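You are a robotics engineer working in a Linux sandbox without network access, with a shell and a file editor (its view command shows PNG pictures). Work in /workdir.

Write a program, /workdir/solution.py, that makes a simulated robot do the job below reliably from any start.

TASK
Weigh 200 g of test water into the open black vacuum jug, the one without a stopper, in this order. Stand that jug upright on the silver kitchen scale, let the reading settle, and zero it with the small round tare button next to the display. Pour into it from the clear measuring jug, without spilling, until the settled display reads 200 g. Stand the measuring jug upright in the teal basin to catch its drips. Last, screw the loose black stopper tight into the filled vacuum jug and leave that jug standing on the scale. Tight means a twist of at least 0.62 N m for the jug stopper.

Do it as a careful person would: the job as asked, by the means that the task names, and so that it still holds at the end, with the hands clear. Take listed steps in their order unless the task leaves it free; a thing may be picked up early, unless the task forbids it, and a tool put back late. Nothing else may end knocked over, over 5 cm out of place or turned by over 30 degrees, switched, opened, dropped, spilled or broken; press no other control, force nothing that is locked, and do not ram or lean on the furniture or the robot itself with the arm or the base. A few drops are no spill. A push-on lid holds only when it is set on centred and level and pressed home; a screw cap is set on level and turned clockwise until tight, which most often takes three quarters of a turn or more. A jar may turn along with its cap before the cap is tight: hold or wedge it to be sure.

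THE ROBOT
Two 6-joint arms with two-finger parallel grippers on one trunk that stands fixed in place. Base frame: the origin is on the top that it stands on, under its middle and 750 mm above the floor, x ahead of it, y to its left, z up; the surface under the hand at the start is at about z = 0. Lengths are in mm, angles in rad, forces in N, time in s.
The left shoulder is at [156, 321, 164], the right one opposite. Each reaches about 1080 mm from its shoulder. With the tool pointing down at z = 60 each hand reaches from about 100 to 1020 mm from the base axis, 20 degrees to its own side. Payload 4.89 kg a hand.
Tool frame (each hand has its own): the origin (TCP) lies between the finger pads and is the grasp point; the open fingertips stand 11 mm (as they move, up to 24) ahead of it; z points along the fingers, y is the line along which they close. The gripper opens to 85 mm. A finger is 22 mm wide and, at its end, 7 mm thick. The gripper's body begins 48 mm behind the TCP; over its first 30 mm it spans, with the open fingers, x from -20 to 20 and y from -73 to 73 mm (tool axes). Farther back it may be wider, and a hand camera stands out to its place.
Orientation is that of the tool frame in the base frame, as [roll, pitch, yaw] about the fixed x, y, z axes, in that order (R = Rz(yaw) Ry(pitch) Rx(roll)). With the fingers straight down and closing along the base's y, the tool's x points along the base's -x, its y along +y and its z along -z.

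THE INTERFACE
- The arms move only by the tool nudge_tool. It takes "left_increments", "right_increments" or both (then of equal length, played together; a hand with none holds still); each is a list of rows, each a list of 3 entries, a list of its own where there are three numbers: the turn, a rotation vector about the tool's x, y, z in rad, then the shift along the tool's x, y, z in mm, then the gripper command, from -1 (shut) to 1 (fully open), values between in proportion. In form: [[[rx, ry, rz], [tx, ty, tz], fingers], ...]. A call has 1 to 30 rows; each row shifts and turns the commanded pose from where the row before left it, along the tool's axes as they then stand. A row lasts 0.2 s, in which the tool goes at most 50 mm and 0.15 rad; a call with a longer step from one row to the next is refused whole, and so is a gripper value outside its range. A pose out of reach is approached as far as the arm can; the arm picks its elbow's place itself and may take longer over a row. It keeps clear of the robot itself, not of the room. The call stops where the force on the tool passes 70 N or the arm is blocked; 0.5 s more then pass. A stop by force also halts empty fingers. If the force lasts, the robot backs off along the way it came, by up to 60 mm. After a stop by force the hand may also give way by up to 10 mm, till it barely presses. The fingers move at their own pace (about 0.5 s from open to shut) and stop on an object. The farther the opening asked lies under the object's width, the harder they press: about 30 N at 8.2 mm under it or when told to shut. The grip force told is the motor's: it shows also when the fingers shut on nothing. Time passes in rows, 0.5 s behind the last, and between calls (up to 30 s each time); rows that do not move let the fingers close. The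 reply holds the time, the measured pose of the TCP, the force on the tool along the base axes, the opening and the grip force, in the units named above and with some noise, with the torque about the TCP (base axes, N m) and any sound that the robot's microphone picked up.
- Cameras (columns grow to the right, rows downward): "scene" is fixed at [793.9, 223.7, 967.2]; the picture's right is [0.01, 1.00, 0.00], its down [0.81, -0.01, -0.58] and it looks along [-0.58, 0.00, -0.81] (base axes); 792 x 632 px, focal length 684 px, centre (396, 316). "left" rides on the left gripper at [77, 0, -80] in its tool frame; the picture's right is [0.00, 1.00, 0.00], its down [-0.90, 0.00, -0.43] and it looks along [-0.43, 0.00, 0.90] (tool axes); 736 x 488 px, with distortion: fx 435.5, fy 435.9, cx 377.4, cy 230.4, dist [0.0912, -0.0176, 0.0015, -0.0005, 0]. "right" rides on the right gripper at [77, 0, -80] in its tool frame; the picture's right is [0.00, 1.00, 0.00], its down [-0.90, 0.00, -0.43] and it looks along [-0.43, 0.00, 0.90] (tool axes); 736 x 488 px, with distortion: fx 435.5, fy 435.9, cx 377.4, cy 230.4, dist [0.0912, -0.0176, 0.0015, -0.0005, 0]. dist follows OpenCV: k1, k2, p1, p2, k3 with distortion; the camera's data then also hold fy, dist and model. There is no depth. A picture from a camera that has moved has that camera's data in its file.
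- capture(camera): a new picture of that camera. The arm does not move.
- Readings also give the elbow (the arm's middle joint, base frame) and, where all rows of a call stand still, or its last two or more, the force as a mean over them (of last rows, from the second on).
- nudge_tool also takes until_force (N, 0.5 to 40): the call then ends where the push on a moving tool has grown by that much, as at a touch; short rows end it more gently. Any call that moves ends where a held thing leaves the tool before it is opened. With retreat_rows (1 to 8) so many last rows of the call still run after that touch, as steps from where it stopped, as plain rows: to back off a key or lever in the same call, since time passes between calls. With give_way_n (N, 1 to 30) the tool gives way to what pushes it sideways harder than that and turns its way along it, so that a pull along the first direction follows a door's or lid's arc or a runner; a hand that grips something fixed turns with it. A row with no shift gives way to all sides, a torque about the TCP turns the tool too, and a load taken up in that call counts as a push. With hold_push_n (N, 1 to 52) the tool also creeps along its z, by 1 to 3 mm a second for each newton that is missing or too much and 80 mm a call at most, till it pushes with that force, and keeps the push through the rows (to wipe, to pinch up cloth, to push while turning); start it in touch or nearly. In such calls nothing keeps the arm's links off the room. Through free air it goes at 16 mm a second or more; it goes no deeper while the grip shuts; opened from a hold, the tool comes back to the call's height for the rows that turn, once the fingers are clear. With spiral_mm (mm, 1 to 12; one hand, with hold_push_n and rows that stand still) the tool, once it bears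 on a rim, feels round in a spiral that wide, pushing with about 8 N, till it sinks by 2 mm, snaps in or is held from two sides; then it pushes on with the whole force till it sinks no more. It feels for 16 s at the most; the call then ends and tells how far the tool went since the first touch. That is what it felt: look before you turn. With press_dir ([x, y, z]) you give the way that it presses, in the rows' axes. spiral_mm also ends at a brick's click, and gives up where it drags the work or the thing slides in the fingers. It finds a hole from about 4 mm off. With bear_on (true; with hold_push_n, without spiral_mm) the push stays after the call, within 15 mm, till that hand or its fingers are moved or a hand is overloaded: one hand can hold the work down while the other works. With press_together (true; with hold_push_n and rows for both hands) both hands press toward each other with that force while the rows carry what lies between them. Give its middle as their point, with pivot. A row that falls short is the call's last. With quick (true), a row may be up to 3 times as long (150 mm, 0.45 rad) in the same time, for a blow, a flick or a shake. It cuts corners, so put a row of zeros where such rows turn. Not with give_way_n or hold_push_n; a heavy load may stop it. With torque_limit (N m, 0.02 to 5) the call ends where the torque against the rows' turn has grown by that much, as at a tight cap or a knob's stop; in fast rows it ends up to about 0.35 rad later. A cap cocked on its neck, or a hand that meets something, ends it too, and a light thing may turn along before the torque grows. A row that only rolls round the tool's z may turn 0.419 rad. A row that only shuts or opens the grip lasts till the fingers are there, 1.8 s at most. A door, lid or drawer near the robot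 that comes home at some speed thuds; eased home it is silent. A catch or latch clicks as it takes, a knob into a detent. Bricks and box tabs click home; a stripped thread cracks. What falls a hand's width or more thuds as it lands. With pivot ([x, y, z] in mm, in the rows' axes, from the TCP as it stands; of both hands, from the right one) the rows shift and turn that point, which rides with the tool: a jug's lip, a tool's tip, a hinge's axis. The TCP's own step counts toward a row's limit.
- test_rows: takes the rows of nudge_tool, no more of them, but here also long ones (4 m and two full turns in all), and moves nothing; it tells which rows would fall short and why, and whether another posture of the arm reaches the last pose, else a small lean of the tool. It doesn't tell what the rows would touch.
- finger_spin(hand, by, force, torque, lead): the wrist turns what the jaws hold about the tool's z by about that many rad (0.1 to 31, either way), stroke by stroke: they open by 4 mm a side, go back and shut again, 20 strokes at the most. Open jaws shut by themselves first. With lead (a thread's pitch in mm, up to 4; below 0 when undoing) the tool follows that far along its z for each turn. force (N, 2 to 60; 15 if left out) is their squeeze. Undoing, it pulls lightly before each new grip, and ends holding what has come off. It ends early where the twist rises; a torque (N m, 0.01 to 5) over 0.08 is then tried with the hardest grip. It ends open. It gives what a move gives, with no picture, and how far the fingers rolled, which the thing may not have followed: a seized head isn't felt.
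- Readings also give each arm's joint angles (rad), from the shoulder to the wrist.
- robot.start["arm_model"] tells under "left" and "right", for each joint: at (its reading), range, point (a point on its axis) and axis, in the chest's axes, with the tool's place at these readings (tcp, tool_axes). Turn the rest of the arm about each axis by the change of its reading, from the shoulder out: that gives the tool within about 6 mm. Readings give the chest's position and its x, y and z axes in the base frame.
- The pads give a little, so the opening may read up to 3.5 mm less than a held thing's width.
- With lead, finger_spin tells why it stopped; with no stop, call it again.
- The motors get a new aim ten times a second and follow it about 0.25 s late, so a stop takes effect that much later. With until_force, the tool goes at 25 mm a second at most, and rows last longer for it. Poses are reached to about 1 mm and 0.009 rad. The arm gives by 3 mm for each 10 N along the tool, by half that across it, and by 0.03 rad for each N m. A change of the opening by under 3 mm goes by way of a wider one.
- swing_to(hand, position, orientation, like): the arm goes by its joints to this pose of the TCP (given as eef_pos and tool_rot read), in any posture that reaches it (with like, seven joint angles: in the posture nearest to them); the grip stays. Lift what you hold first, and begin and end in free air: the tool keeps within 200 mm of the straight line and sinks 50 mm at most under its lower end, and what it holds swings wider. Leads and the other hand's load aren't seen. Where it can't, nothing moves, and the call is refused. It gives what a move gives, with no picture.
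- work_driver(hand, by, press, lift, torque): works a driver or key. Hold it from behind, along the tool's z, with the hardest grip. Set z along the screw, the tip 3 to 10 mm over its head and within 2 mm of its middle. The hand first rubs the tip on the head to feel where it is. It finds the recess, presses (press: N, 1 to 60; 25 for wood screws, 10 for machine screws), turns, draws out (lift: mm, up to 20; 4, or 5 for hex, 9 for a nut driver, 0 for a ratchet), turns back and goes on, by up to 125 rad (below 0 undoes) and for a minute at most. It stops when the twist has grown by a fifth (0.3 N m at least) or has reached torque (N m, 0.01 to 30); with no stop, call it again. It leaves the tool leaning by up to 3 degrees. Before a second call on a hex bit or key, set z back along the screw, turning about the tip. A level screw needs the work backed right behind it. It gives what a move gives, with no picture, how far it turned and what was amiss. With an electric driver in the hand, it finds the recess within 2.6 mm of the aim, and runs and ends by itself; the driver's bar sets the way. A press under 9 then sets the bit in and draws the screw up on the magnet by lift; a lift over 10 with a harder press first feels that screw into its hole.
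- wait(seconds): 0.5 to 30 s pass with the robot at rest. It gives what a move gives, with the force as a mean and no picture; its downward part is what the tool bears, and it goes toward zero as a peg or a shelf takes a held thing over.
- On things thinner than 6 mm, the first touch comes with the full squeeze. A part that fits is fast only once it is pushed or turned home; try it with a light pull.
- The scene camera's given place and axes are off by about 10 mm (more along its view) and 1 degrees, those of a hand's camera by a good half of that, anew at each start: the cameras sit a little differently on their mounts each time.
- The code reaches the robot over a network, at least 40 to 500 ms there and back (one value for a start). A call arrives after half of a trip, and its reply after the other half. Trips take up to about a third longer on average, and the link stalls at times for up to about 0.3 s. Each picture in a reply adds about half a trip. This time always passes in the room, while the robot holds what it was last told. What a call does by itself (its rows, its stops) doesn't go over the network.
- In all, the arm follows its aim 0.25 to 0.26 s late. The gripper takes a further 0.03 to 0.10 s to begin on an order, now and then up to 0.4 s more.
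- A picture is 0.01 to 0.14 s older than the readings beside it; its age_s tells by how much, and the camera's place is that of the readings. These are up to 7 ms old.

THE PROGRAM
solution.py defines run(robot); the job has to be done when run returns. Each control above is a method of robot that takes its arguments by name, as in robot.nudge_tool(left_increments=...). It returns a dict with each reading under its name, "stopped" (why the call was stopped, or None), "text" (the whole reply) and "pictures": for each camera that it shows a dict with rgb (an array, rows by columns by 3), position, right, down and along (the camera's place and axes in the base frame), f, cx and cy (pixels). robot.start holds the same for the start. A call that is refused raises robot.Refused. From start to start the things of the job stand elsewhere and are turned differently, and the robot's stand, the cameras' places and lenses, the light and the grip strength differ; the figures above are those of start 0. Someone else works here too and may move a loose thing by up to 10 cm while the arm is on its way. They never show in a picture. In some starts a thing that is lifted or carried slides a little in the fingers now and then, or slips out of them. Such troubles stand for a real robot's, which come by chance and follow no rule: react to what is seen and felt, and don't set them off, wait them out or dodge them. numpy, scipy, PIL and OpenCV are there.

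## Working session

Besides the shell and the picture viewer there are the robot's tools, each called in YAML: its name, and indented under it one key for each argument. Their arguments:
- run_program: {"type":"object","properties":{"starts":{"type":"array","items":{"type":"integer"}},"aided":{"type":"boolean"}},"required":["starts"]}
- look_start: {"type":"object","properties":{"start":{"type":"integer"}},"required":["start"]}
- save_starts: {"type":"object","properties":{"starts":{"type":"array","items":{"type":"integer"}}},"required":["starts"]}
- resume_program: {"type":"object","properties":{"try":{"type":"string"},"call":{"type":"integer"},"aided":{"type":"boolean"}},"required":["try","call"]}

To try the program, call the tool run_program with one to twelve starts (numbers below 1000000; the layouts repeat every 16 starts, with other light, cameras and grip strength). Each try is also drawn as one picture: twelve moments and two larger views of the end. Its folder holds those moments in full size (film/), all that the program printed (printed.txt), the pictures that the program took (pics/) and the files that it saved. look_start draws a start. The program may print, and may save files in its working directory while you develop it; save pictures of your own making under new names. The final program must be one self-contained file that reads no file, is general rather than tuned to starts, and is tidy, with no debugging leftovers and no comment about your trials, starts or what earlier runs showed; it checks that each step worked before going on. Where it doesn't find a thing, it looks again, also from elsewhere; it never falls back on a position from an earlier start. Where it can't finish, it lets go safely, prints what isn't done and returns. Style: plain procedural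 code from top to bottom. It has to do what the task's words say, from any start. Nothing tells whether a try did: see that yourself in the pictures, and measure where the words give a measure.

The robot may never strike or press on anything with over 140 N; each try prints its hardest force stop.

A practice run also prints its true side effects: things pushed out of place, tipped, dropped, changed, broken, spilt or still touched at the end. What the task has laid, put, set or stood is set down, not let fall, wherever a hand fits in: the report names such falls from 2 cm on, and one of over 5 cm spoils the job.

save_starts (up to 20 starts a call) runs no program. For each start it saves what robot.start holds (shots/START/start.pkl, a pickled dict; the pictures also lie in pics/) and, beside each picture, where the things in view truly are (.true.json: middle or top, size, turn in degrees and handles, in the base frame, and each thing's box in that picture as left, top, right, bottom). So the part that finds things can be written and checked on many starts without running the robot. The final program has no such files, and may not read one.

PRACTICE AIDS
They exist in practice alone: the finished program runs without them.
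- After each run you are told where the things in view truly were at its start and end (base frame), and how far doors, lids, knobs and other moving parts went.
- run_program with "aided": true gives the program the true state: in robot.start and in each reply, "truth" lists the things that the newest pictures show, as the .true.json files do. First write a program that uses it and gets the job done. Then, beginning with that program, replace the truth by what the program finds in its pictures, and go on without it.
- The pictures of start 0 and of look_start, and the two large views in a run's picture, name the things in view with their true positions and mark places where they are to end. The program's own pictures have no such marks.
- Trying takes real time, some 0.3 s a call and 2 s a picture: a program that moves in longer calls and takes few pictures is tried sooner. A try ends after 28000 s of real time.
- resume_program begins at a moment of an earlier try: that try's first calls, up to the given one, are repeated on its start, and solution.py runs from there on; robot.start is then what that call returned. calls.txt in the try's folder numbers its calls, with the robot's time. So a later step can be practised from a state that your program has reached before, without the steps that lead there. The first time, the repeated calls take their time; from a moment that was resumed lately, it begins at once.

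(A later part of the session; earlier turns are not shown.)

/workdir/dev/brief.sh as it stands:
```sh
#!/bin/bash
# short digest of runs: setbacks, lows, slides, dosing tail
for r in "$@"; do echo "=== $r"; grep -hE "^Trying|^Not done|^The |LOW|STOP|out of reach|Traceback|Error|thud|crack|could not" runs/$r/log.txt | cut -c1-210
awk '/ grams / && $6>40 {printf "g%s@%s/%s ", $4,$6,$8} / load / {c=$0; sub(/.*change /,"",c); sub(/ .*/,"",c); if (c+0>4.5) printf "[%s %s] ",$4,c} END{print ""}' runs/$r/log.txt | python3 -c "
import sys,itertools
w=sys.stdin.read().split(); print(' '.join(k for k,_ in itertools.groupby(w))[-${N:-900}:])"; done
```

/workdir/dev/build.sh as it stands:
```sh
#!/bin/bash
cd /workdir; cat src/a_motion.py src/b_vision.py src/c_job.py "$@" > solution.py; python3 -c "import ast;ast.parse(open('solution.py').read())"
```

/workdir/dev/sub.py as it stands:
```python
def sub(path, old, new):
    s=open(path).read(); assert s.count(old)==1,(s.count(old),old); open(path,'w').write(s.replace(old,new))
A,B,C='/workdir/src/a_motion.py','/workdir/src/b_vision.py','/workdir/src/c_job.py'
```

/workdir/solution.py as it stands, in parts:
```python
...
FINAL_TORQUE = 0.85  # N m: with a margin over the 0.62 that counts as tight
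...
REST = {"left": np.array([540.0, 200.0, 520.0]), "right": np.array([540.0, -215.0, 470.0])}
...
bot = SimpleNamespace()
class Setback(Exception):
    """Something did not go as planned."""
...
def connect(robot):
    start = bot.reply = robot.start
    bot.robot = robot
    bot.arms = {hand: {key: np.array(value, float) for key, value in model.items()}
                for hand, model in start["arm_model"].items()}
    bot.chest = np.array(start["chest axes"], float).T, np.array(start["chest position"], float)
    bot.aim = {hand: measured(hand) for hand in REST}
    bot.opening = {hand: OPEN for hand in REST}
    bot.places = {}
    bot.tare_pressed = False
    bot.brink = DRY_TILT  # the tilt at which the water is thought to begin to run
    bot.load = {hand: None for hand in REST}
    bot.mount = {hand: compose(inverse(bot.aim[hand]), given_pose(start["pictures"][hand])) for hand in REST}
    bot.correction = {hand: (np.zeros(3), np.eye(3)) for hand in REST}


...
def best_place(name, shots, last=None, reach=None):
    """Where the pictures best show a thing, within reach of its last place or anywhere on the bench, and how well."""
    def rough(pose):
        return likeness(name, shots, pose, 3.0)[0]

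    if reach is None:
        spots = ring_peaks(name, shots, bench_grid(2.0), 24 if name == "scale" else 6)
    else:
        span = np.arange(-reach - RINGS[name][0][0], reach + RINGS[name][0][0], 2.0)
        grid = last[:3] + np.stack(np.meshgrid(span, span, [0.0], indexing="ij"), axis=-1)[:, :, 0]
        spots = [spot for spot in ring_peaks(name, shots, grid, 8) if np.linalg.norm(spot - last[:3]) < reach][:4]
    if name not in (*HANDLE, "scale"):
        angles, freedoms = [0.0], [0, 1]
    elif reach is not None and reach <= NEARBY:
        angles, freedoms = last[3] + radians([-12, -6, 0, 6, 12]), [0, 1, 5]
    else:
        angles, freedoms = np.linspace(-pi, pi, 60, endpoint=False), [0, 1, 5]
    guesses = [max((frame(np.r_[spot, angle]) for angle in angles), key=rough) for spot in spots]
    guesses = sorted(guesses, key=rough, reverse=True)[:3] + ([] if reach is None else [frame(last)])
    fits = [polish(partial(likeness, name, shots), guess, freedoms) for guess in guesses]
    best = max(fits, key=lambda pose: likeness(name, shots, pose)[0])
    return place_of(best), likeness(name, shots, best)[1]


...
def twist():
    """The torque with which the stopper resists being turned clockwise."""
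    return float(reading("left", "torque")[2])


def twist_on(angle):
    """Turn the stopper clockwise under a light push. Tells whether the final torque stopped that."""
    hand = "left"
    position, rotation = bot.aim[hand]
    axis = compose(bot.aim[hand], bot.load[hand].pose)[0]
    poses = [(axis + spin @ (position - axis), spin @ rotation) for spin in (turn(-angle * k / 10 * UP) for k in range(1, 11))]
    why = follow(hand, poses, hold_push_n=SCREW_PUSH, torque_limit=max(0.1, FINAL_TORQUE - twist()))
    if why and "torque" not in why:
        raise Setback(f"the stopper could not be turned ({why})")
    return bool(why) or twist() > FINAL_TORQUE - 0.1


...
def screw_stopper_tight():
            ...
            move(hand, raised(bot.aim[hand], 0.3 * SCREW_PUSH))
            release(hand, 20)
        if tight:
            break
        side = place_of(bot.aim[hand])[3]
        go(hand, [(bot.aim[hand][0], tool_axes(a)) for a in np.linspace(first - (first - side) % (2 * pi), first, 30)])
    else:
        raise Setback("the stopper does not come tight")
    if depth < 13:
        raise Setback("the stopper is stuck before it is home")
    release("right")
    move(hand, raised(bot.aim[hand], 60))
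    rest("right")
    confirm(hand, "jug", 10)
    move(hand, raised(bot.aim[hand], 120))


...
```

```bash
cd /workdir; for r in 019_start36 019_start38; do echo == $r; sed -n '9,200p' runs/$r/log.txt | grep -v " grams " | cut -c1-230; done
```

```text
== 019_start36
49 118s place scale locate<find<stand_jug_on_scale 2 130.0 [115.6 149.2   0.   -0.1] q 0.78 err [-0.4  1.2  0.  -0.1] 
57 130s place jug locate<find<stand_jug_on_scale 2 130.0 [325.1 445.1   0.  159.3] q 0.43 err [ 0.3  2.6  0.  -0.7] 
64 152s place jug locate<confirm<stand_jug_on_scale 1 15.0 [325.1 443.    0.  161.5] q 0.42 err [0.2 0.5 0.  1.5] 
72 164s shut left grip<stand_jug_on_scale 77.3 [-0.3 -0.4  2.7]
74 169s weight left 4.42
75 169s    STOP follow<go<stand_jug_on_scale stopped in row 14 (left hand): the held thing left the tool; the commanded pose is now the measured one
75 172s    OFF go<stand_jug_on_scale 35 [292.8 375.8 241.1] [292.8 375.8 241.1] [-0.68 -0.98  0.    2.38  1.48  1.38  1.99] ["left joints allow a turn about the tool's z of: [5.061, -1.047]", 'stopped in row 14 (left hand): the he
Trying to stand the vacuum jug on the scale: the left arm was stopped on its way (stopped in row 14 (left hand): the held thing left the tool; the commanded pose is now the measured one).
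83 187s released left {'centre': [193.0, 40.0, 16.0], 'tilt': 0, 'foot_top_z': [0.0, 33.0]} [301.0, 426.0, 100.0]
125 266s place scale locate<look_again 8 130.0 [115.4 148.7   0.   -0.1] q 0.70 err [-0.6  0.7  0.  -0.1] 
125 266s place jug locate<look_again 8 130.0 [315.8 416.2   0.  142.8] q 0.46 err [-0.3  1.7  0.  -0.2] 
125 266s place measure locate<look_again 8 130.0 [ 365.1 -119.7    0.  -104.8] q 0.46 err [-0.8 -0.2  0.   0.2] 
125 266s place basin locate<look_again 8 130.0 [403.  180.8   0.    0. ] q 0.81 err [-0.   0.8  0.   0. ] 
125 266s place stopper locate<look_again 8 130.0 [192.5  40.9   0.    0. ] q 0.49 err [-0.5  0.9  0.   0. ] 
125 266s place stack locate<look_again 8 130.0 [ 182.1 -100.5    0.     0. ] q 0.60 err [-0.9 -0.5  0.   0. ] 
134 290s place scale locate<find<stand_jug_on_scale 2 130.0 [115.3 149.1   0.   -0.2] q 0.77 err [-0.7  1.1  0.  -0.2] 
142 302s place jug locate<find<stand_jug_on_scale 2 130.0 [315.9 416.9   0.  142.4] q 0.42 err [-0.3  2.3  0.  -0.6] 
148 320s place jug locate<confirm<stand_jug_on_scale 1 15.0 [315.4 414.8   0.  142.6] q 0.48 err [-0.8  0.2  0.  -0.4] 
156 333s shut left grip<stand_jug_on_scale 78.0 [-1.6 -1.6  2.7]
158 337s weight left 4.61
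162 347s place scale locate<confirm<stand_jug_on_scale 1 15.0 [114.3 147.3   0.    0. ] q 0.61 err [-1.7 -0.7  0.   0. ] 
164 349s load jug stand_jug_on_scale change 2.7- q 0.40 [0.  0.  0.4] 0.7 w 78.0 err [ 1.6 -1.2  4.3] tilt 0.1 true 1
169 357s touch left set_down<stand_jug_on_scale [205.1 203.3 223. ] short by [-0.35 -0.57 22.5 ] [-0.9  0.5 -3.5]
172 360s released left {'centre': [193.0, 40.0, 16.0], 'tilt': 0, 'foot_top_z': [0.0, 33.0]} [221.0, 205.0, 118.0]
174 362s place jug locate<confirm<stand_jug_on_scale 1 15.0 [203.3 205.3  18.    2. ] q 0.44 err [ 1.3  0.9  0.  -0. ] 
180 374s place scale locate<face_display<stand_jug_on_scale 1 130.0 [115.1 149.4   0.   -0.2] q 0.67 err [-0.9  1.4  0.  -0.2] 
186 382s    room rest<insert_stopper 5 19
193 393s    room travel<try_travel<find 10 14
196 398s place jug locate<find<insert_stopper 2 130.0 [201.5 204.9  18.    2.2] q 0.41 err [-0.5  0.6  0.   0.2] 
196 398s place jug locate<find<insert_stopper 2 30.0 [198.2 213.    0.    0.9] q 0.32 err [ -3.8   8.7 -18.   -1.1] 
196 398s place jug locate<find<insert_stopper 2 30.0 [199.4 208.9   9.    2.3] q 0.36 err [-2.7  4.5 -9.   0.3] 
200 398s    room travel<try_travel<find 14 15
207 417s place stopper locate<find<take_stopper 2 130.0 [192.6  39.3   0.    0. ] q 0.69 err [-0.4 -0.7  0.   0. ] 
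212 424s place stopper locate<confirm<take_stopper 1 15.0 [192.9  39.8   0.    0. ] q 0.74 err [-0.1 -0.2  0.   0. ] 
220 436s shut right grip<take_stopper<take_stopper 71.0 [ 0.  -0.9  0.5]
223 439s load stopper take_stopper<take_stopper<insert_stopper change 4.0- q 0.68 [ 1.6 -0.7  1.6] -4.2 w 71.0 err [-0.1  0.1 -0.1] tilt 0.2 true 0
224 444s FAKE SLIDE 5
228 449s place jug locate<confirm<insert_stopper 1 15.0 [202.6 204.5  18.    3.2] q 0.41 err [0.6 0.2 0.  1.2] 
236 463s touch right insert_stopper [201.6 204.  238.2] short by [-1.04 -0.53  8.2 ] [-1.2  0.7 -0.2]
239 466s released right {'centre': [202.0, 205.0, 222.0], 'tilt': 0, 'foot_top_z': [206.0, 239.0]} [220.0, 205.0, 118.0]
252 500s shut right grip<hold_handle<screw_stopper_tight 16.3 [ 1.4 -0.4  0. ]
254 502s place jug locate<confirm<screw_stopper_tight 1 15.0 [201.  208.   18.    3.4] q 0.32 err [-0.   2.9  0.   0.4] 
259 511s shut left grip<screw_stopper_tight 70.5 [-0.9  0.4 -0.3]
260 514s turn q7 1.76 [  1.11  -0.05 -11.8 ] [3.1 2.8 6.7] [-0.01  0.18  0.12] R [ 0.6 -0.7  2.3] [ 0.02 -0.06 -0.03] lim 0.87
261 517s turn q7 1.12 [  2.21  -0.65 -12.3 ] [ 5.3 -2.   9.1] [0.18 0.34 0.07] R [-0.8  0.9  2.2] [-0.09 -0.1  -0.02] lim 0.73
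262 520s turn q7 0.49 [  2.01  -1.25 -12.3 ] [ 6.6 -2.9  7.1] [0.06 0.15 0.09] R [-3.4 -0.6  5. ] [-0.11 -0.09 -0.09] lim 0.78
263 522s turn q7 -0.16 [  1.61  -1.95 -12.8 ] [ 3.2 -5.6  6.9] [-0.15 -0.06  0.04] R [-2.5  1.6  3.4] [-0.17  0.11 -0.2 ] lim 0.76
264 525s turn q7 -0.81 [  0.81  -1.75 -12.8 ] [ 1.  -6.7  6.8] [-0.18 -0.07  0.1 ] R [-2.4  1.4  3. ] [-0.26  0.1  -0.21] lim 0.81
265 528s turn q7 -1.45 [  0.41  -1.35 -13.2 ] [-3.5 -3.9  6.3] [-0.15 -0.1   0.09] R [-0.1 -0.4  0.5] [-0.16  0.15 -0.15] lim 0.75
269 532s released left {'centre': [201.0, 208.0, 220.0], 'tilt': 0, 'foot_top_z': [204.0, 237.0]} [220.0, 209.0, 118.0]
277 550s shut left grip<screw_stopper_tight 70.8 [-0.4  0.9  2.5]
278 552s turn q7 1.77 [ -0.09   0.35 -13.2 ] [-1.8  0.8  8. ] [0.   0.07 0.08] R [-1.4 -0.4 -0.5] [-0.1  -0.09  0.03] lim 0.84
279 555s turn q7 1.13 [ -0.09   0.55 -13.7 ] [-0.9  0.9  8. ] [0.03 0.07 0.08] R [-1.5 -0.5  0.2] [-0.16 -0.08 -0.03] lim 0.77
280 558s turn q7 0.49 [ -0.09   0.75 -14.1 ] [-0.8  1.2  8.4] [0.04 0.06 0.09] R [-1.6 -1.2  0.5] [-0.12 -0.09  0.01] lim 0.77
281 558s    STOP follow<twist_on<screw_stroke stopped in row 7 (left hand): the torque grew by the amount asked; the commanded pose is now the measured one
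281 561s    OFF twist_on<screw_stroke<screw_stopper_tight 10 [201.5 209.1 235.6] [201.5 209.1 235.6] [ 0.42 -0.71  0.    2.3   1.59  1.57  0.1 ] ["left joints allow a turn about the tool's z of: [3.142, -2.967]", 'stopped in row 7
281 561s turn q7 0.10 [  0.51   1.15 -14.4 ] [-1.1 -1.4 -0.4] [ 0.01 -0.01 -0.22] R [-0.4  1.   0.3] [-0.03 -0.05  0.11] lim 0.76
282 561s    STOP follow<twist_on<screw_stroke stopped in row 7 (left hand): the torque grew by the amount asked; the commanded pose is now the measured one
282 564s    OFF twist_on<screw_stroke<screw_stopper_tight 10 [202.6 210.3 235.6] [202.6 210.3 235.6] [ 0.41 -0.71  0.    2.31  1.6   1.57 -0.04] ["left joints allow a turn about the tool's z of: [2.967, -2.967]", 'stopped in row 7
282 564s turn q7 -0.04 [  1.61   2.35 -14.4 ] [-0.3 -1.5  1. ] [-0.02 -0.05 -0.23] R [-0.2  1.1 -0.3] [-0.01 -0.08  0.22] lim 1.07
286 568s released left {'centre': [203.0, 210.0, 219.0], 'tilt': 0, 'foot_top_z': [202.0, 235.0]} [221.0, 209.0, 118.0]
289 572s released right {'centre': [203.0, 210.0, 219.0], 'tilt': 0, 'foot_top_z': [202.0, 235.0]} [221.0, 209.0, 118.0]
295 586s place jug locate<confirm<screw_stopper_tight 1 15.0 [203.4 211.2  18.   -4.3] q 0.37 err [ 1.3  1.3  0.  -1.3] 
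The job is done.
296 588s end
== 019_start38
49 113s place scale locate<find<stand_jug_on_scale 2 130.0 [173.7  40.7   0.   -0.2] q 0.76 err [ 0.7 -0.3  0.  -0.2] 
57 124s place jug locate<find<stand_jug_on_scale 2 130.0 [ 390.   330.9    0.  -156.2] q 0.43 err [ 0.7  0.1  0.  -0.2] 
64 148s place jug locate<confirm<stand_jug_on_scale 1 15.0 [ 389.2  330.3    0.  -155.4] q 0.44 err [-0.1 -0.4  0.   0.6] 
72 160s shut left grip<stand_jug_on_scale 78.1 [-0.8 -2.   3.2]
74 164s weight left 4.54
78 176s place scale locate<confirm<stand_jug_on_scale 1 15.0 [174.   40.5   0.   -0. ] q 0.73 err [ 1.  -0.5  0.  -0. ] 
80 178s load jug stand_jug_on_scale change 0.9- q 0.39 [0.  0.  0.8] 0.0 w 78.1 err [0.8 0.3 0.7] tilt 0.3 true 1
87 188s touch left set_down<stand_jug_on_scale [263.5  95.3 219. ] short by [-0.35 -0.18 18.5 ] [-0.8  0.3 -3.6]
90 191s released left {'centre': [250.0, -67.0, 16.0], 'tilt': 0, 'foot_top_z': [0.0, 33.0]} [282.0, 95.0, 118.0]
92 193s place jug locate<confirm<stand_jug_on_scale 1 15.0 [264.4  95.6  18.   -1.8] q 0.49 err [ 1.4  0.3  0.  -0.8] 
98 205s place scale locate<face_display<stand_jug_on_scale 1 130.0 [173.1  40.9   0.   -0.4] q 0.66 err [ 0.1 -0.1  0.  -0.4] 
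114 228s place jug locate<find<insert_stopper 2 130.0 [262.5  95.8  18.   -0.7] q 0.40 err [-0.5  0.5  0.   0.3] 
114 228s place jug locate<find<insert_stopper 2 30.0 [259.6 104.6   0.   -2.3] q 0.30 err [ -3.4   9.3 -18.   -1.3] 
114 228s place jug locate<find<insert_stopper 2 30.0 [261.  100.2   9.   -0.6] q 0.36 err [-2.   4.8 -9.   0.4] 
122 244s place stopper locate<find<take_stopper 2 130.0 [250.2 -67.2   0.    0. ] q 0.63 err [ 0.2 -0.2  0.   0. ] 
127 251s place stopper locate<confirm<take_stopper 1 15.0 [250.2 -66.6   0.    0. ] q 0.70 err [0.2 0.4 0.  0. ] 
133 260s shut right grip<take_stopper<take_stopper 70.8 [-0.2 -0.2  2.8]
136 263s load stopper take_stopper<take_stopper<insert_stopper change 5.7- q 0.69 [2.7 1.1 3.8] -2.4 w 70.8 err [1.2 0.7 0.3] tilt 0.2 true 0
137 267s FAKE SLIDE -9
141 272s place jug locate<confirm<insert_stopper 1 15.0 [263.2  95.4  18.    0.2] q 0.42 err [0.2 0.1 0.  1.2] 
149 284s touch right insert_stopper [263.8  94.7 248.2] short by [ 0.6  -0.71 18.2 ] [-0.4  1.1  1.4]
152 288s place jug locate<confirm<insert_stopper 1 15.0 [263.5  96.1  18.    0. ] q 0.43 err [0.5 0.7 0.  1. ] 
157 296s touch right insert_stopper [263.3  97.4 245.2] short by [-0.24  1.33 15.2 ] [-0.6  0.5  0.4]
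Trying to set the stopper into the vacuum jug: the stopper does not go into the mouth.
169 315s load stopper clear_hand<clear_hands change 8.7 q 0.71 [1.9 0.4 2.7] 7.4 w 70.8 err [-0.8 -0.5 -1.7] tilt 7.3 true 14
176 325s touch right set_down<clear_hand<clear_hands [251.6 -66.   35.3] short by [-0.58 -0.08 18.64] [ 0.   0.  -0.4]
179 329s released right {'centre': [249.0, -67.0, 16.0], 'tilt': 0, 'foot_top_z': [0.0, 33.0]} [282.0, 95.0, 118.0]
220 400s place scale locate<look_again 8 130.0 [173.3  40.9   0.   -0.2] q 0.70 err [ 0.3 -0.1  0.  -0.2] 
220 400s place jug locate<look_again 8 130.0 [264.1  94.7  18.   -3.4] q 0.42 err [ 1.1 -0.7  0.  -2.4] 
220 400s place jug locate<look_again 8 30.0 [266.5  86.2   0.   -2.5] q 0.26 err [  3.5  -9.1 -18.   -1.5] LOW
220 400s place jug locate<look_again 8 30.0 [264.8  90.9   9.   -0.1] q 0.29 err [ 1.8 -4.5 -9.   0.9] 
220 400s place measure locate<look_again 8 130.0 [ 413.4 -179.1    0.   -96.8] q 0.47 err [-0.4  0.   0.   0.2] 
220 400s place basin locate<look_again 8 130.0 [461.3  72.7   0.    0. ] q 0.72 err [ 1.3 -0.3  0.   0. ] 
220 400s place stopper locate<look_again 8 130.0 [ 249.5  -67.4    0.  -150. ] q 0.49 err [ 0.5 -0.4  0.   0. ] 
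220 400s place stack locate<look_again 8 130.0 [ 240.6 -207.     0.     0. ] q 0.61 err [0.6 0.  0.  0. ] 
231 430s place jug locate<find<insert_stopper 2 130.0 [262.2  95.7  18.   -0.7] q 0.42 err [-0.8  0.4  0.   0.3] 
231 430s place jug locate<find<insert_stopper 2 30.0 [259.5 103.5   0.   -1.4] q 0.31 err [ -3.5   8.2 -18.   -0.4] 
231 430s place jug locate<find<insert_stopper 2 30.0 [260.6 100.2   9.   -0.8] q 0.38 err [-2.4  4.9 -9.   0.2] 
239 446s place stopper locate<find<take_stopper 2 130.0 [ 249.7  -67.4    0.  -150. ] q 0.63 err [ 0.7 -0.4  0.   0. ] 
244 452s place stopper locate<confirm<take_stopper 1 15.0 [249.3 -66.8   0.    0. ] q 0.69 err [0.3 0.2 0.  0. ] 
Trying to set the stopper into the vacuum jug: the stopper has been moved.
252 460s released right {'centre': [249.0, -67.0, 16.0], 'tilt': 0, 'foot_top_z': [0.0, 33.0]} [282.0, 95.0, 118.0]
Not done: set the stopper into the vacuum jug; screw the stopper tight.
255 467s end
```

```bash
cd /workdir; cat > /tmp/e2.py <<'EOF'
exec(open('/workdir/dev/sub.py').read())
sub(B,'''        angles, freedoms = [0.0], [0, 1]
''','''        angles, freedoms = [0.0 if last is None else last[3]], [0, 1]
''')
sub(C,'''    return bool(why) or twist() > FINAL_TORQUE - 0.1
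''','''    stopped = bool(why) or twist() > FINAL_TORQUE - 0.1
    bot.screwed += 0 if stopped else angle
    return stopped
''')
sub(C,'''    if depth < 13:
        raise Setback("the stopper is stuck before it is home")''','''    if bot.screwed < pi / 2 and depth < 14:
        raise Setback("the stopper is stuck before it is home")''')
sub(A,'''    bot.load = {hand: None for hand in REST}
''','''    bot.screwed = 0.0  # how far the stopper has turned freely
    bot.load = {hand: None for hand in REST}
''')
EOF
python3 /tmp/e2.py; dev/build.sh dev/hook_log.py; python3 -m pyflakes solution.py 2>/dev/null | head
```

```text
(no output)
```

run_program:
  starts: [34,39,43,45]
  aided: true

```text
start 34: the program ran to its end; ended at 789 s after 531 calls; force stops 0; side effects: none; picture: runs/020_start34/film.png
truly, at the start (base frame, mm): vacuum jug middle [262.0, 274.0, 100.0], turned 105.0 degrees; kitchen scale pan top [258.0, 20.0, 18.0], turned -90.0 degrees; kitchen scale tare button middle [173.0, -32.0, 19.0], slid to -0.0 (shut 0.0, open 2.0); measuring jug middle [420.0, -245.0, 73.0], turned -90.0 degrees; basin top [460.0, 0.0, 4.0], turned -90.0 degrees; tester head middle [537.0, 480.0, 394.0], slid to 0.0 (shut 0.0, open 107.0); limit switch plunger middle [600.0, 425.0, 265.0], slid to -0.0 (shut 0.0, open 8.0); rubber stamp middle [600.0, -320.0, 39.0], turned -90.0 degrees; red main switch middle [579.0, -502.0, 81.0], turned to 90.0 degrees (shut 0.0, open 90.0); ink pad middle [600.0, -210.0, 8.0], turned -90.0 degrees; jug base middle [240.0, -280.0, 90.0], turned 78.0 degrees
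truly, at the end (base frame, mm): vacuum jug middle [283.0, 30.0, 118.0], turned -180.0 degrees; kitchen scale tare button middle [173.0, -32.0, 19.0], slid to -0.0 (shut 0.0, open 2.0); measuring jug middle [460.0, -5.0, 77.0], turned -90.0 degrees; jug stopper middle [265.0, 30.0, 219.0], turned -25.0 degrees; kitchen scale middle [240.0, 20.0, 9.0], turned -90.0 degrees
truly, parts that move: kitchen scale tare button slides from 0 (shut) to 2 (open) mm: -0 at the start, -0 to 1.4 on the way, -0 at the end; tester head slides from 0 (shut) to 107 (open) mm: 0 at the start, 0 to 0 on the way, 0 at the end; limit switch plunger slides from 0 (shut) to 8 (open) mm: -0 at the start, -0 to -0 on the way, -0 at the end; red main switch turns from 0 (shut) to 90 (open) degrees: 90 at the start, 90 to 90 on the way, 90 at the end; pressure screw turns from 0 (shut) to 180 (open) degrees: -0 at the start, -0 to -0 on the way, -0 at the end; yellow test button slides from 0 (shut) to 4 (open) mm: -0 at the start, -0 to -0 on the way, -0 at the end; belt speed dial turns from 0 (shut) to 90 (open) degrees: 0 at the start, 0 to 0 on the way, 0 at the end

start 39: the program ran to its end; ended at 822 s after 480 calls; force stops 0; side effects: none; picture: runs/020_start39/film.png
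truly, at the start (base frame, mm): vacuum jug middle [481.0, 290.0, 100.0], turned -174.0 degrees; kitchen scale pan top [258.0, 27.0, 18.0], turned -90.0 degrees; kitchen scale tare button middle [173.0, -25.0, 19.0], slid to -0.0 (shut 0.0, open 2.0); measuring jug middle [420.0, -238.0, 73.0], turned -90.0 degrees; basin top [460.0, 7.0, 4.0], turned -90.0 degrees; tester head middle [537.0, 480.0, 394.0], slid to 0.0 (shut 0.0, open 107.0); jug base middle [240.0, -273.0, 90.0], turned 78.0 degrees; pressure screw middle [240.0, -273.0, 81.0], turned to -0.0 degrees (shut 0.0, open 180.0)
truly, at the end (base frame, mm): vacuum jug middle [284.0, 30.0, 118.0], turned 179.0 degrees; kitchen scale tare button middle [173.0, -25.0, 19.0], slid to -0.0 (shut 0.0, open 2.0); measuring jug middle [461.0, 2.0, 77.0], turned -90.0 degrees; basin top [460.0, 7.0, 4.0], turned -90.0 degrees; jug stopper middle [266.0, 31.0, 219.0], turned -25.0 degrees; kitchen scale middle [240.0, 27.0, 9.0], turned -90.0 degrees
truly, parts that move: kitchen scale tare button slides from 0 (shut) to 2 (open) mm: -0 at the start, -0 to 1.5 on the way, -0 at the end; tester head slides from 0 (shut) to 107 (open) mm: 0 at the start, 0 to 0 on the way, 0 at the end; pressure screw turns from 0 (shut) to 180 (open) degrees: -0 at the start, -0 to -0 on the way, -0 at the end; red main switch turns from 0 (shut) to 90 (open) degrees: 90 at the start, 90 to 90 on the way, 90 at the end; green start button slides from 0 (shut) to 4 (open) mm: -0 at the start, -0 to -0 on the way, -0 at the end; red stop button slides from 0 (shut) to 4 (open) mm: -0 at the start, -0 to -0 on the way, -0 at the end

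start 43: the program ran to its end; ended at 1082 s after 689 calls; force stops 0; side effects: none; picture: runs/020_start43/film.png
truly, at the start (base frame, mm): vacuum jug middle [235.0, 305.0, 100.0], turned 111.0 degrees; kitchen scale pan top [194.0, 50.0, 18.0], turned -90.0 degrees; kitchen scale tare button middle [109.0, -2.0, 19.0], slid to -0.0 (shut 0.0, open 2.0); measuring jug middle [357.0, -235.0, 73.0], turned -87.0 degrees; basin top [411.0, 9.0, 4.0], turned -87.0 degrees; tester head middle [537.0, 580.0, 394.0], slid to 0.0 (shut 0.0, open 107.0); plastic basin middle [411.0, 9.0, 28.0], turned -87.0 degrees
truly, at the end (base frame, mm): vacuum jug middle [218.0, 54.0, 118.0], turned -179.0 degrees; kitchen scale tare button middle [109.0, -2.0, 19.0], slid to -0.0 (shut 0.0, open 2.0); measuring jug middle [410.0, 5.0, 77.0], turned -90.0 degrees; basin top [411.0, 9.0, 4.0], turned -87.0 degrees; jug stopper middle [199.0, 53.0, 219.0], turned -16.0 degrees; kitchen scale middle [176.0, 50.0, 9.0], turned -90.0 degrees; red main switch middle [579.0, -402.0, 81.0], turned to 90.0 degrees (shut 0.0, open 90.0)
truly, parts that move: kitchen scale tare button slides from 0 (shut) to 2 (open) mm: -0 at the start, -0 to 1 on the way, -0 at the end; tester head slides from 0 (shut) to 107 (open) mm: 0 at the start, 0 to 0 on the way, 0 at the end; red main switch turns from 0 (shut) to 90 (open) degrees: 90 at the start, 90 to 90 on the way, 90 at the end; pressure screw turns from 0 (shut) to 180 (open) degrees: 0 at the start, 0 to 0 on the way, 0 at the end; green start button slides from 0 (shut) to 4 (open) mm: -0 at the start, -0 to -0 on the way, -0 at the end

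start 45: the program ran to its end; ended at 1022 s after 699 calls; force stops 0; side effects: none; picture: runs/020_start45/film.png
truly, at the start (base frame, mm): vacuum jug middle [233.0, 218.0, 100.0], turned 6.0 degrees; kitchen scale pan top [209.0, 0.0, 18.0], turned -90.0 degrees; kitchen scale tare button middle [124.0, -52.0, 19.0], slid to -0.0 (shut 0.0, open 2.0); measuring jug middle [371.0, -265.0, 73.0], turned -90.0 degrees; basin top [411.0, -20.0, 4.0], turned -90.0 degrees; red main switch middle [579.0, -452.0, 81.0], turned to 90.0 degrees (shut 0.0, open 90.0); rubber stamp middle [551.0, -340.0, 39.0], turned -90.0 degrees; green start button middle [579.0, -508.0, 75.0], slid to -0.0 (shut 0.0, open 4.0); ink pad middle [551.0, -230.0, 8.0], turned -90.0 degrees
truly, at the end (base frame, mm): vacuum jug middle [231.0, 7.0, 118.0], turned 177.0 degrees; kitchen scale tare button middle [124.0, -52.0, 19.0], slid to -0.0 (shut 0.0, open 2.0); measuring jug middle [410.0, -25.0, 77.0], turned -90.0 degrees; basin top [411.0, -20.0, 4.0], turned -90.0 degrees; jug stopper middle [213.0, 9.0, 219.0], turned -26.0 degrees; kitchen scale middle [191.0, 0.0, 9.0], turned -90.0 degrees
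truly, parts that move: kitchen scale tare button slides from 0 (shut) to 2 (open) mm: -0 at the start, -0 to 1.4 on the way, -0 at the end; red main switch turns from 0 (shut) to 90 (open) degrees: 90 at the start, 90 to 90 on the way, 90 at the end; green start button slides from 0 (shut) to 4 (open) mm: -0 at the start, -0 to -0 on the way, -0 at the end; limit switch plunger slides from 0 (shut) to 8 (open) mm: -0 at the start, -0 to -0 on the way, -0 at the end; pressure screw turns from 0 (shut) to 180 (open) degrees: -0 at the start, -0 to -0 on the way, -0 at the end
```

```bash
cd /workdir; N=1100 bash dev/brief.sh 020_start34 020_start39 020_start43 020_start45 | grep -v "30.0 \[.*LOW"
```

```text
=== 020_start34
518 764s    STOP follow<twist_on<screw_stroke stopped in row 7 (left hand): the torque grew by the amount asked; the commanded pose is now the measured one
519 766s    STOP follow<twist_on<screw_stroke stopped in row 4 (left hand): the torque grew by the amount asked; the commanded pose is now the measured one
The job is done.
[jug 6.3-] [measure 10.5] g0@47.00/47.00 g0@49.50/49.50 g0@52.00/52.00 g4@54.50/54.50 g13@54.50/54.50 g38@57.00/57.00 g55@57.00/57.00 g67@57.00/57.00 g93@59.50/59.50 g105@59.50/59.50 g114@59.50/59.50 g120@59.50/59.50 g140@61.79/61.79 g153@61.79/61.79 g161@61.79/61.79 g167@61.79/61.79 g172@61.79/61.79 g175@61.79/61.79 g178@61.79/61.79 g180@61.79/61.79 g181@62.36/62.36 g185@62.36/62.36 g188@62.36/62.36 g190@62.36/62.36 g192@62.36/62.36 g194@62.61/62.61 g195@62.61/62.61 g196@62.61/62.61 g193@57.41/62.41 g193@57.41/62.66 g193@57.41/62.91 g193@57.41/63.16 g193@57.41/63.41 g194@57.41/63.66 g196@57.41/63.91 g197@57.41/64.16 g198@57.41/64.41 [measure 16.2] g199@57.41/62.91 g199@57.41/63.16 g200@57.41/63.41
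=== 020_start39
467 793s    STOP follow<twist_on<screw_stroke stopped in row 7 (left hand): the torque grew by the amount asked; the commanded pose is now the measured one
468 796s    STOP follow<twist_on<screw_stroke stopped in row 6 (left hand): the torque grew by the amount asked; the commanded pose is now the measured one
The job is done.
[jug 5.2-] g0@47.00/47.00 g0@49.50/49.50 g0@52.00/52.00 [measure 5.0-] g10@54.50/54.50 g21@54.50/54.50 [measure 4.8-] g50@57.00/57.00 g65@57.00/57.00 g74@57.00/57.00 g101@59.50/59.50 g117@59.50/59.50 g125@59.50/59.50 g131@59.50/59.50 g150@61.47/61.47 g163@61.47/61.47 g169@61.47/61.47 g173@61.47/61.47 g176@61.47/61.47 g178@61.47/61.47 g182@62.10/62.10 g186@62.10/62.10 g189@62.10/62.10 g191@62.10/62.10 g192@62.10/62.10 g193@62.10/62.10 g194@62.10/62.10 g195@62.10/62.10 g191@62.10/62.10 g192@62.36/62.36 g194@62.36/62.36 g195@62.36/62.36 g197@62.36/62.36 g198@57.16/62.16 g198@57.16/62.41 g198@57.16/62.66 g199@57.16/62.91 g200@57.16/63.16 [measure 5.3] [stopper 5.4-]
=== 020_start43
Trying to stand the vacuum jug on the scale: the scale does not bear the whole weight of the vacuum jug.
676 1056s    STOP follow<twist_on<screw_stroke stopped in row 6 (left hand): the torque grew by the amount asked; the commanded pose is now the measured one
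677 1058s    STOP follow<twist_on<screw_stroke stopped in row 4 (left hand): the torque grew by the amount asked; the commanded pose is now the measured one
The job is done.
[measure 7.8] [measure 6.2] g0@47.00/47.00 g0@49.50/49.50 g0@52.00/52.00 g0@54.50/54.50 g2@54.50/54.50 g21@57.00/57.00 g35@57.00/57.00 g68@59.50/59.50 g87@59.50/59.50 g98@59.50/59.50 g105@59.50/59.50 g126@62.00/62.00 g140@62.00/62.00 g149@62.00/62.00 g155@62.00/62.00 g159@62.00/62.00 g166@63.17/63.17 g173@63.17/63.17 g178@63.17/63.17 g181@63.17/63.17 g183@63.17/63.17 g185@63.17/63.17 g186@63.17/63.17 g183@63.57/63.57 g184@63.57/63.57 g186@64.03/64.03 g190@64.03/64.03 g192@64.03/64.03 g193@64.03/64.03 g195@64.03/64.03 g195@58.83/63.83 g196@58.83/63.83 g196@58.83/64.08 g197@58.83/64.33 g198@58.83/64.58 g198@58.83/64.83 [measure 12.2] g198@58.83/63.58 g199@58.83/63.83 [measure 8.2] g199@58.83/62.58 g199@58.83/62.83 g199@58.83/63.08 g199@58.83/63.33 g199@58.83/63.58 g199@58.83/63.83 g199@58.83/64.08 g199@58.83/64.33 g200@58.83/64.58 [stopper 5.8-]
=== 020_start45
Trying to set the stopper into the vacuum jug: the stopper lies askew in the fingers.
499 688s place stopper locate<look_again 8 None [ 198.2 -160.5    0.  -150. ] q 0.36 err [-1.8  0.5  0.   0. ] LOW
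Trying to set the stopper into the vacuum jug: the stopper lies askew in the fingers.
589 829s place stopper locate<look_again 8 None [ 195.7 -161.1    0.  -150. ] q 0.36 err [-1.3 -0.1  0.   0. ] LOW
686 997s    STOP follow<twist_on<screw_stroke stopped in row 8 (left hand): the torque grew by the amount asked; the commanded pose is now the measured one
687 1000s    STOP follow<twist_on<screw_stroke stopped in row 4 (left hand): the torque grew by the amount asked; the commanded pose is now the measured one
The job is done.
[jug 4.7-] g0@47.00/47.00 g0@49.50/49.50 g0@52.00/52.00 g0@54.50/54.50 g4@54.50/54.50 g20@57.00/57.00 g32@57.00/57.00 g63@59.50/59.50 g80@59.50/59.50 g90@59.50/59.50 g119@62.00/62.00 g132@62.00/62.00 g142@62.00/62.00 g147@62.00/62.00 g162@63.51/63.51 g169@63.51/63.51 g175@63.51/63.51 g180@63.51/63.51 g183@63.51/63.51 g185@63.51/63.51 g187@63.51/63.51 g188@63.51/63.51 g190@63.86/63.86 g192@63.86/63.86 g194@63.86/63.86 g195@63.86/63.86 g196@63.86/63.86 g198@63.86/63.86 g194@58.66/63.66 g194@58.66/63.91 [measure 6.1] g195@58.66/62.66 g196@58.66/62.91 g196@58.66/63.16 g198@58.66/63.41 g199@58.66/63.66 g199@58.66/63.91 g200@58.66/64.16 [stopper 6.5] [stopper 6.9] [stopper 5.9-]
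```

```bash
cd /workdir; sed -n '9,40p' runs/020_start43/log.txt | cut -c1-200; grep -h " load " runs/020_start{34,43,45}/log.txt | cut -c1-170 | awk '{c=$0; sub(/.*change /,"",c); sub(/ .*/,"",c); if (c+0>4.0 || $4!="measure") print}'
```

```text
53 115s place scale locate<find<stand_jug_on_scale 2 130.0 [109.2  -3.    0.   -0.1] q 0.77 err [ 0.2 -1.   0.  -0.1] 
53 115s    room travel<try_travel<find 12 -9
57 121s    room travel<try_travel<find 12 -73
61 126s place jug locate<find<stand_jug_on_scale 2 130.0 [228.7 321.3   0.  -67.2] q 0.43 err [ 0.5 -1.4  0.   1.8] 
69 147s place jug locate<confirm<stand_jug_on_scale 1 15.0 [228.6 320.6   0.  -70.4] q 0.44 err [ 0.4 -2.2  0.  -1.4] 
79 161s shut left grip<stand_jug_on_scale 78.1 [ 0.8 -1.3  0.5]
81 165s weight left 6.65
84 171s place scale locate<confirm<stand_jug_on_scale 1 15.0 [111.3  -2.7   0.   -0.3] q 0.72 err [ 2.3 -0.7  0.  -0.3] 
86 173s load jug stand_jug_on_scale change 4.4- q 0.36 [ 0.   0.  -2.1] -0.9 w 78.1 err [ 2.6 -0.2  0.6] tilt 0.2 true 0
93 182s touch left set_down<stand_jug_on_scale [200.3  51.9 219.4] short by [ 0.99  0.13 18.9 ] [ 0.9  0.  -2.4]
97 186s place jug locate<confirm<stand_jug_on_scale 1 15.0 [199.4  50.8  18.    1.5] q 0.49 err [ 0.4 -0.5  0.  -0.5] 
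104 200s place scale locate<face_display<stand_jug_on_scale 1 130.0 [109.1  -2.6   0.   -0.2] q 0.68 err [ 0.1 -0.6  0.  -0.2] 
105 200s grams 464 tilt 0.00 brink 47.00 real 0.00 ocr [0.96 0.97 0.11]
107 202s grams 464 tilt 0.00 brink 47.00 real 0.00 ocr [0.96 0.97 0.11]
109 204s grams 464 tilt 0.00 brink 47.00 real 0.00 ocr [0.96 0.97 0.11]
Trying to stand the vacuum jug on the scale: the scale does not bear the whole weight of the vacuum jug.
155 278s place scale locate<look_again 8 130.0 [110.3  -2.9   0.   -0.3] q 0.71 err [ 1.3 -0.9  0.  -0.3] 
155 278s place jug locate<look_again 8 130.0 [200.2  50.9  18.    0.7] q 0.41 err [ 1.2 -0.4  0.  -1.3] 
155 278s place jug locate<look_again 8 30.0 [199.7  61.7   0.    1.4] q 0.27 err [  0.6  10.3 -18.   -0.6] 
155 278s place jug locate<look_again 8 30.0 [200.   51.4   9.    8.6] q 0.31 err [ 1.   0.  -9.   6.6] 
155 278s place measure locate<look_again 8 130.0 [ 356.6 -220.     0.   -87. ] q 0.53 err [ 0.3  0.1  0.  -0. ] 
155 278s place basin locate<look_again 8 130.0 [412.5   8.2   0.    0. ] q 0.75 err [ 1.5 -0.8  0.   0. ] 
155 278s place stopper locate<look_again 8 130.0 [ 187.4 -110.4    0.     0. ] q 0.43 err [ 1.4 -0.4  0.   0. ] 
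155 278s place stack locate<look_again 8 130.0 [ 180.7 -248.8    0.     0. ] q 0.64 err [2.7 0.2 0.  0. ] 
168 309s place scale locate<find<stand_jug_on_scale 2 130.0 [109.3  -3.3   0.    0. ] q 0.73 err [ 0.3 -1.3  0.   0. ] 
176 319s place jug locate<find<stand_jug_on_scale 2 130.0 [199.4  51.6  18.    2.6] q 0.44 err [0.4 0.3 0.  0.6] 
176 319s place jug locate<find<stand_jug_on_scale 2 30.0 [203.2  54.5   0.    5.6] q 0.31 err [  4.2   3.1 -18.    3.6] 
176 319s place jug locate<find<stand_jug_on_scale 2 30.0 [202.   53.6   9.    3.7] q 0.37 err [ 2.9  2.2 -9.   1.7] 
183 336s place jug locate<confirm<stand_jug_on_scale 1 15.0 [199.1  51.   18.    1.5] q 0.50 err [ 0.1 -0.3  0.  -0.5] 
197 354s shut left grip<stand_jug_on_scale 77.8 [-2.7  1.8  3.6]
199 358s weight left 4.49
202 360s place scale locate<confirm<stand_jug_on_scale 1 15.0 [111.2  -2.8   0.   -0.1] q 0.72 err [ 2.2 -0.8  0.  -0.1] 
77 154s load jug stand_jug_on_scale change 6.3- q 0.36 [0.  0.  3.7] -1.1 w 77.9 err [ 0.2 -0.3  4.6] tilt 0.2 true 0
197 318s load measure pour change 10.5 q 0.63 [-1.1 -0.2  2.6] -2.8 w 21.4 err [ 0.7  1.6 -1.1] tilt 22.6 true 24
364 521s load measure re_aim<dose<pour change 16.2 q 0.61 [0.1 0.1 3.3] 5.3 w 21.6 err [ 0.7  1.  -0.8] tilt 52.3 true 54
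453 652s load stopper take_stopper<insert_stopper change 3.6- q 0.66 [1.8 1.  2. ] -2.0 w 70.7 err [0.2 0.3 0.1] tilt 0.3 true 0
86 173s load jug stand_jug_on_scale change 4.4- q 0.36 [ 0.   0.  -2.1] -0.9 w 78.1 err [ 2.6 -0.2  0.6] tilt 0.2 true 0
204 362s load jug stand_jug_on_scale change 1.7- q 0.35 [ 0.   0.  -0.3] -0.4 w 77.8 err [ 1.3 -0.7  0.7] tilt 0.2 true 0
327 545s load measure take_measure<pour change 7.8 q 0.62 [-1.2  0.1  5.5] 1.9 w 21.3 err [-2.2  0.5 -0.7] tilt 1.8 true 0
333 560s load measure pour change 6.2 q 0.58 [ 0.2 -1.7  1.9] -1.6 w 21.3 err [-1.4  0.6 -4.6] tilt 21.8 true 22
471 727s load measure re_aim<dose<pour change 12.2 q 0.59 [-0.   0.8  2.4] 3.9 w 21.7 err [-0.9 -1.  -3.6] tilt 55.1 true 56
493 759s load measure re_aim<dose<pour change 8.2 q 0.55 [ 2.2  0.9 -0.8] 1.8 w 21.7 err [-0.   0.1 -0.5] tilt 57.0 true 57
501 770s load measure re_aim<dose<pour change 4.4- q 0.58 [-1.5 -0.9  3.5] 0.7 w 21.7 err [-0.2 -0.3 -0.1] tilt 59.1 true 59
616 944s load stopper take_stopper<insert_stopper change 5.8- q 0.74 [2.8 0.1 2.7] -5.0 w 70.8 err [ 0.3 -0.2  0.8] tilt 0.3 true 0
92 165s load jug stand_jug_on_scale change 4.7- q 0.35 [ 0.   0.  -1.4] 1.1 w 78.0 err [ 1.8 -0.5  1.1] tilt 0.2 true 1
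321 439s load measure re_aim<dose<pour change 6.1 q 0.52 [-2.5 -1.   4. ] 1.7 w 21.1 err [-2.  -0.2 -3.4] tilt 57.1 true 59
442 609s load stopper take_stopper<insert_stopper change 6.5 q 0.64 [1.3 0.1 3. ] -6.1 w 70.5 err [-0.3  0.  -2.2] tilt 6.0 true 0
449 614s load stopper clear_hand<clear_hands change 0.2- q 0.64 [ 0.1  0.  -0.1] 0.1 w 70.5 err [-0.3  0.  -2.2] tilt 6.0 true 0
534 751s load stopper take_stopper<insert_stopper change 6.9 q 0.56 [ 0.6 -0.4  3.4] -5.9 w 70.8 err [ 1.7  0.4 -3.3] tilt 5.9 true 0
541 757s load stopper clear_hand<clear_hands change 1.7- q 0.64 [ 0.9 -1.3 -0.6] -0.0 w 70.8 err [ 1.7  0.4 -3.3] tilt 5.9 true 0
624 891s load stopper take_stopper<insert_stopper change 5.9- q 0.66 [ 1.  -1.4  2.7] -5.2 w 70.7 err [-0.9  0.4  0.7] tilt 0.3 true 0
```

```bash
cd /workdir; for r in runs/017_start{17,21,24,31} runs/018_start{32,35,46} runs/020_*; do echo -n "$r: "; awk '/ grams / && $6>40 {t=$2+0; g=$4+0; if (g>0 && !t0) {t0=t; g0=g} if (g<p-1) printf "dip %d->%d at +%ds (call %s); ", p,g,t-t0,$1; p=g} END{print "first g" g0 " at " t0}' $r/log.txt; done; grep " grams \| load " runs/020_start39/log.txt | sed -n '12,70p' | cut -c1-120
```

```text
runs/017_start17: dip 192->189 at +50s (call 224); first g4 at 326
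runs/017_start21: first g12 at 622
runs/017_start24: first g7 at 379
runs/017_start31: dip 6->3 at +12s (call 183); dip 7->3 at +21s (call 191); first g3 at 318
runs/018_start32: dip 193->189 at +44s (call 223); first g5 at 350
runs/018_start35: first g3 at 387
runs/018_start46: dip 177->175 at +43s (call 283); first g5 at 557
runs/020_start34: dip 196->193 at +47s (call 287); first g4 at 354
runs/020_start39: dip 195->191 at +55s (call 283); first g10 at 416
runs/020_start43: dip 186->183 at +42s (call 407); first g2 at 598
runs/020_start45: dip 198->194 at +42s (call 302); first g4 at 373
202 372s load measure pour change 0.8 q 0.59 [-0.2  0.1  0.6] 0.2 w 21.3 err [-0.8  1.4 -1.5] tilt 19.3 true 21
216 393s grams 0 tilt 47.00 brink 47.00 real 47.09 ocr [0.98 0.97 0.17]
218 395s grams 0 tilt 47.00 brink 47.00 real 47.09 ocr [0.98 0.97 0.17]
220 397s grams 0 tilt 47.00 brink 47.00 real 47.09 ocr [0.98 0.97 0.17]
221 397s load measure re_aim<stream<dose change 2.1- q 0.59 [-0.4 -0.8  0.8] -0.4 w 21.3 err [-0.7  0.4 -2.8] tilt 47.1 
223 402s grams 0 tilt 49.50 brink 49.50 real 49.78 ocr [0.98 0.98 0.17]
225 404s grams 0 tilt 49.50 brink 49.50 real 49.78 ocr [0.98 0.98 0.17]
226 404s load measure re_aim<stream<dose change 4.5- q 0.62 [ 0.1 -1.4  1.6] -1.1 w 21.3 err [-1.3  0.8 -2.2] tilt 49.8 
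228 409s grams 0 tilt 52.00 brink 52.00 real 52.07 ocr [0.98 0.97 0.17]
230 411s grams 0 tilt 52.00 brink 52.00 real 52.07 ocr [0.98 0.97 0.17]
231 411s load measure re_aim<stream<dose change 5.0- q 0.61 [ 0.2 -1.6  1.5] -1.3 w 21.3 err [-0.9  0.6 -2.2] tilt 52.1 
233 416s grams 10 tilt 54.50 brink 54.50 real 54.60 ocr [0.97 0.97 0.16]
235 418s grams 21 tilt 54.50 brink 54.50 real 54.60 ocr [0.97 0.97 0.26]
236 418s load measure re_aim<stream<dose change 4.8- q 0.60 [ 0.  -1.6  1.7] -1.1 w 21.3 err [-1.   0.3 -2.2] tilt 54.6 
238 424s grams 50 tilt 57.00 brink 57.00 real 57.00 ocr [0.97 0.97 0.16]
240 426s grams 65 tilt 57.00 brink 57.00 real 57.00 ocr [0.96 0.97 0.12]
242 428s grams 74 tilt 57.00 brink 57.00 real 57.00 ocr [0.97 0.97 0.29]
243 428s load measure re_aim<stream<dose change 0.3- q 0.56 [0.1 0.  0.1] 0.1 w 21.3 err [-0.8  0.1 -2.5] tilt 57.0 true
245 432s grams 101 tilt 59.50 brink 59.50 real 59.41 ocr [0.97 0.97 0.17]
247 434s grams 117 tilt 59.50 brink 59.50 real 59.41 ocr [0.97 0.97 0.29]
249 436s grams 125 tilt 59.50 brink 59.50 real 59.41 ocr [0.97 0.97 0.17]
251 438s grams 131 tilt 59.50 brink 59.50 real 59.41 ocr [0.97 0.97 0.2 ]
252 438s load measure re_aim<stream<dose change 3.5- q 0.60 [ 0.  -1.2  1.1] -0.9 w 21.3 err [-1.4  0.2 -2.5] tilt 59.4 
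254 443s grams 150 tilt 61.47 brink 61.47 real 61.58 ocr [0.97 0.97 0.17]
256 445s grams 163 tilt 61.47 brink 61.47 real 61.58 ocr [0.97 0.97 0.11]
258 447s grams 169 tilt 61.47 brink 61.47 real 61.58 ocr [0.97 0.97 0.11]
260 449s grams 173 tilt 61.47 brink 61.47 real 61.58 ocr [0.97 0.97 0.21]
262 451s grams 176 tilt 61.47 brink 61.47 real 61.58 ocr [0.97 0.97 0.13]
264 453s grams 178 tilt 61.47 brink 61.47 real 61.58 ocr [0.97 0.97 0.15]
265 453s load measure re_aim<stream<dose change 0.5- q 0.57 [-0.  -0.1  0.4] 0.1 w 21.3 err [-0.9  0.  -2.6] tilt 61.6 t
267 456s grams 182 tilt 62.10 brink 62.10 real 62.10 ocr [0.97 0.97 0.14]
269 458s grams 186 tilt 62.10 brink 62.10 real 62.10 ocr [0.97 0.97 0.13]
271 460s grams 189 tilt 62.10 brink 62.10 real 62.10 ocr [0.97 0.97 0.15]
273 462s grams 191 tilt 62.10 brink 62.10 real 62.10 ocr [0.97 0.97 0.16]
275 464s grams 192 tilt 62.10 brink 62.10 real 62.10 ocr [0.97 0.97 0.16]
277 466s grams 193 tilt 62.10 brink 62.10 real 62.10 ocr [0.97 0.97 0.16]
279 468s grams 194 tilt 62.10 brink 62.10 real 62.10 ocr [0.97 0.97 0.16]
281 470s grams 195 tilt 62.10 brink 62.10 real 62.10 ocr [0.97 0.97 0.16]
283 471s grams 191 tilt 62.10 brink 62.10 real 62.10 ocr [0.97 0.97 0.15]
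284 471s load measure re_aim<stream<dose change 0.6- q 0.57 [ 0.4 -0.  -0.3] -0.3 w 21.3 err [-1.3 -0.  -3. ] tilt 62.1 
286 475s grams 192 tilt 62.36 brink 62.36 real 62.73 ocr [0.97 0.97 0.16]
288 477s grams 194 tilt 62.36 brink 62.36 real 62.73 ocr [0.96 0.97 0.16]
290 479s grams 195 tilt 62.36 brink 62.36 real 62.73 ocr [0.97 0.97 0.16]
292 481s grams 197 tilt 62.36 brink 62.36 real 62.73 ocr [0.97 0.97 0.16]
294 483s grams 198 tilt 57.16 brink 62.16 real 57.29 ocr [0.97 0.97 0.15]
296 486s grams 198 tilt 57.16 brink 62.16 real 57.29 ocr [0.97 0.97 0.15]
298 488s grams 198 tilt 57.16 brink 62.16 real 57.29 ocr [0.97 0.97 0.15]
299 488s load measure re_aim<dose<pour change 4.5- q 0.60 [ 0.3 -1.4  1.3] -1.2 w 21.3 err [-1.5  0.1 -1.9] tilt 57.3 tr
301 495s grams 198 tilt 57.16 brink 62.16 real 57.52 ocr [0.97 0.97 0.15]
303 497s grams 198 tilt 57.16 brink 62.16 real 57.52 ocr [0.97 0.97 0.15]
305 499s grams 198 tilt 57.16 brink 62.16 real 57.52 ocr [0.97 0.97 0.15]
306 499s load measure re_aim<dose<pour change 4.2- q 0.60 [ 0.3 -1.4  1.3] -1.1 w 21.3 err [-1.2  0.  -2.1] tilt 57.5 tr
308 507s grams 198 tilt 57.16 brink 62.41 real 57.63 ocr [0.97 0.97 0.15]
310 509s grams 198 tilt 57.16 brink 62.41 real 57.63 ocr [0.97 0.97 0.15]
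312 512s grams 198 tilt 57.16 brink 62.41 real 57.63 ocr [0.97 0.97 0.15]
313 512s load measure re_aim<dose<pour change 3.7- q 0.60 [ 0.4 -1.1  0.9] -1.1 w 21.3 err [-0.8  0.  -2.4] tilt 57.6 tr
315 519s grams 198 tilt 57.16 brink 62.66 real 57.29 ocr [0.97 0.97 0.15]
317 521s grams 198 tilt 57.16 brink 62.66 real 57.29 ocr [0.97 0.97 0.15]
319 523s grams 198 tilt 57.16 brink 62.66 real 57.29 ocr [0.97 0.97 0.15]
```

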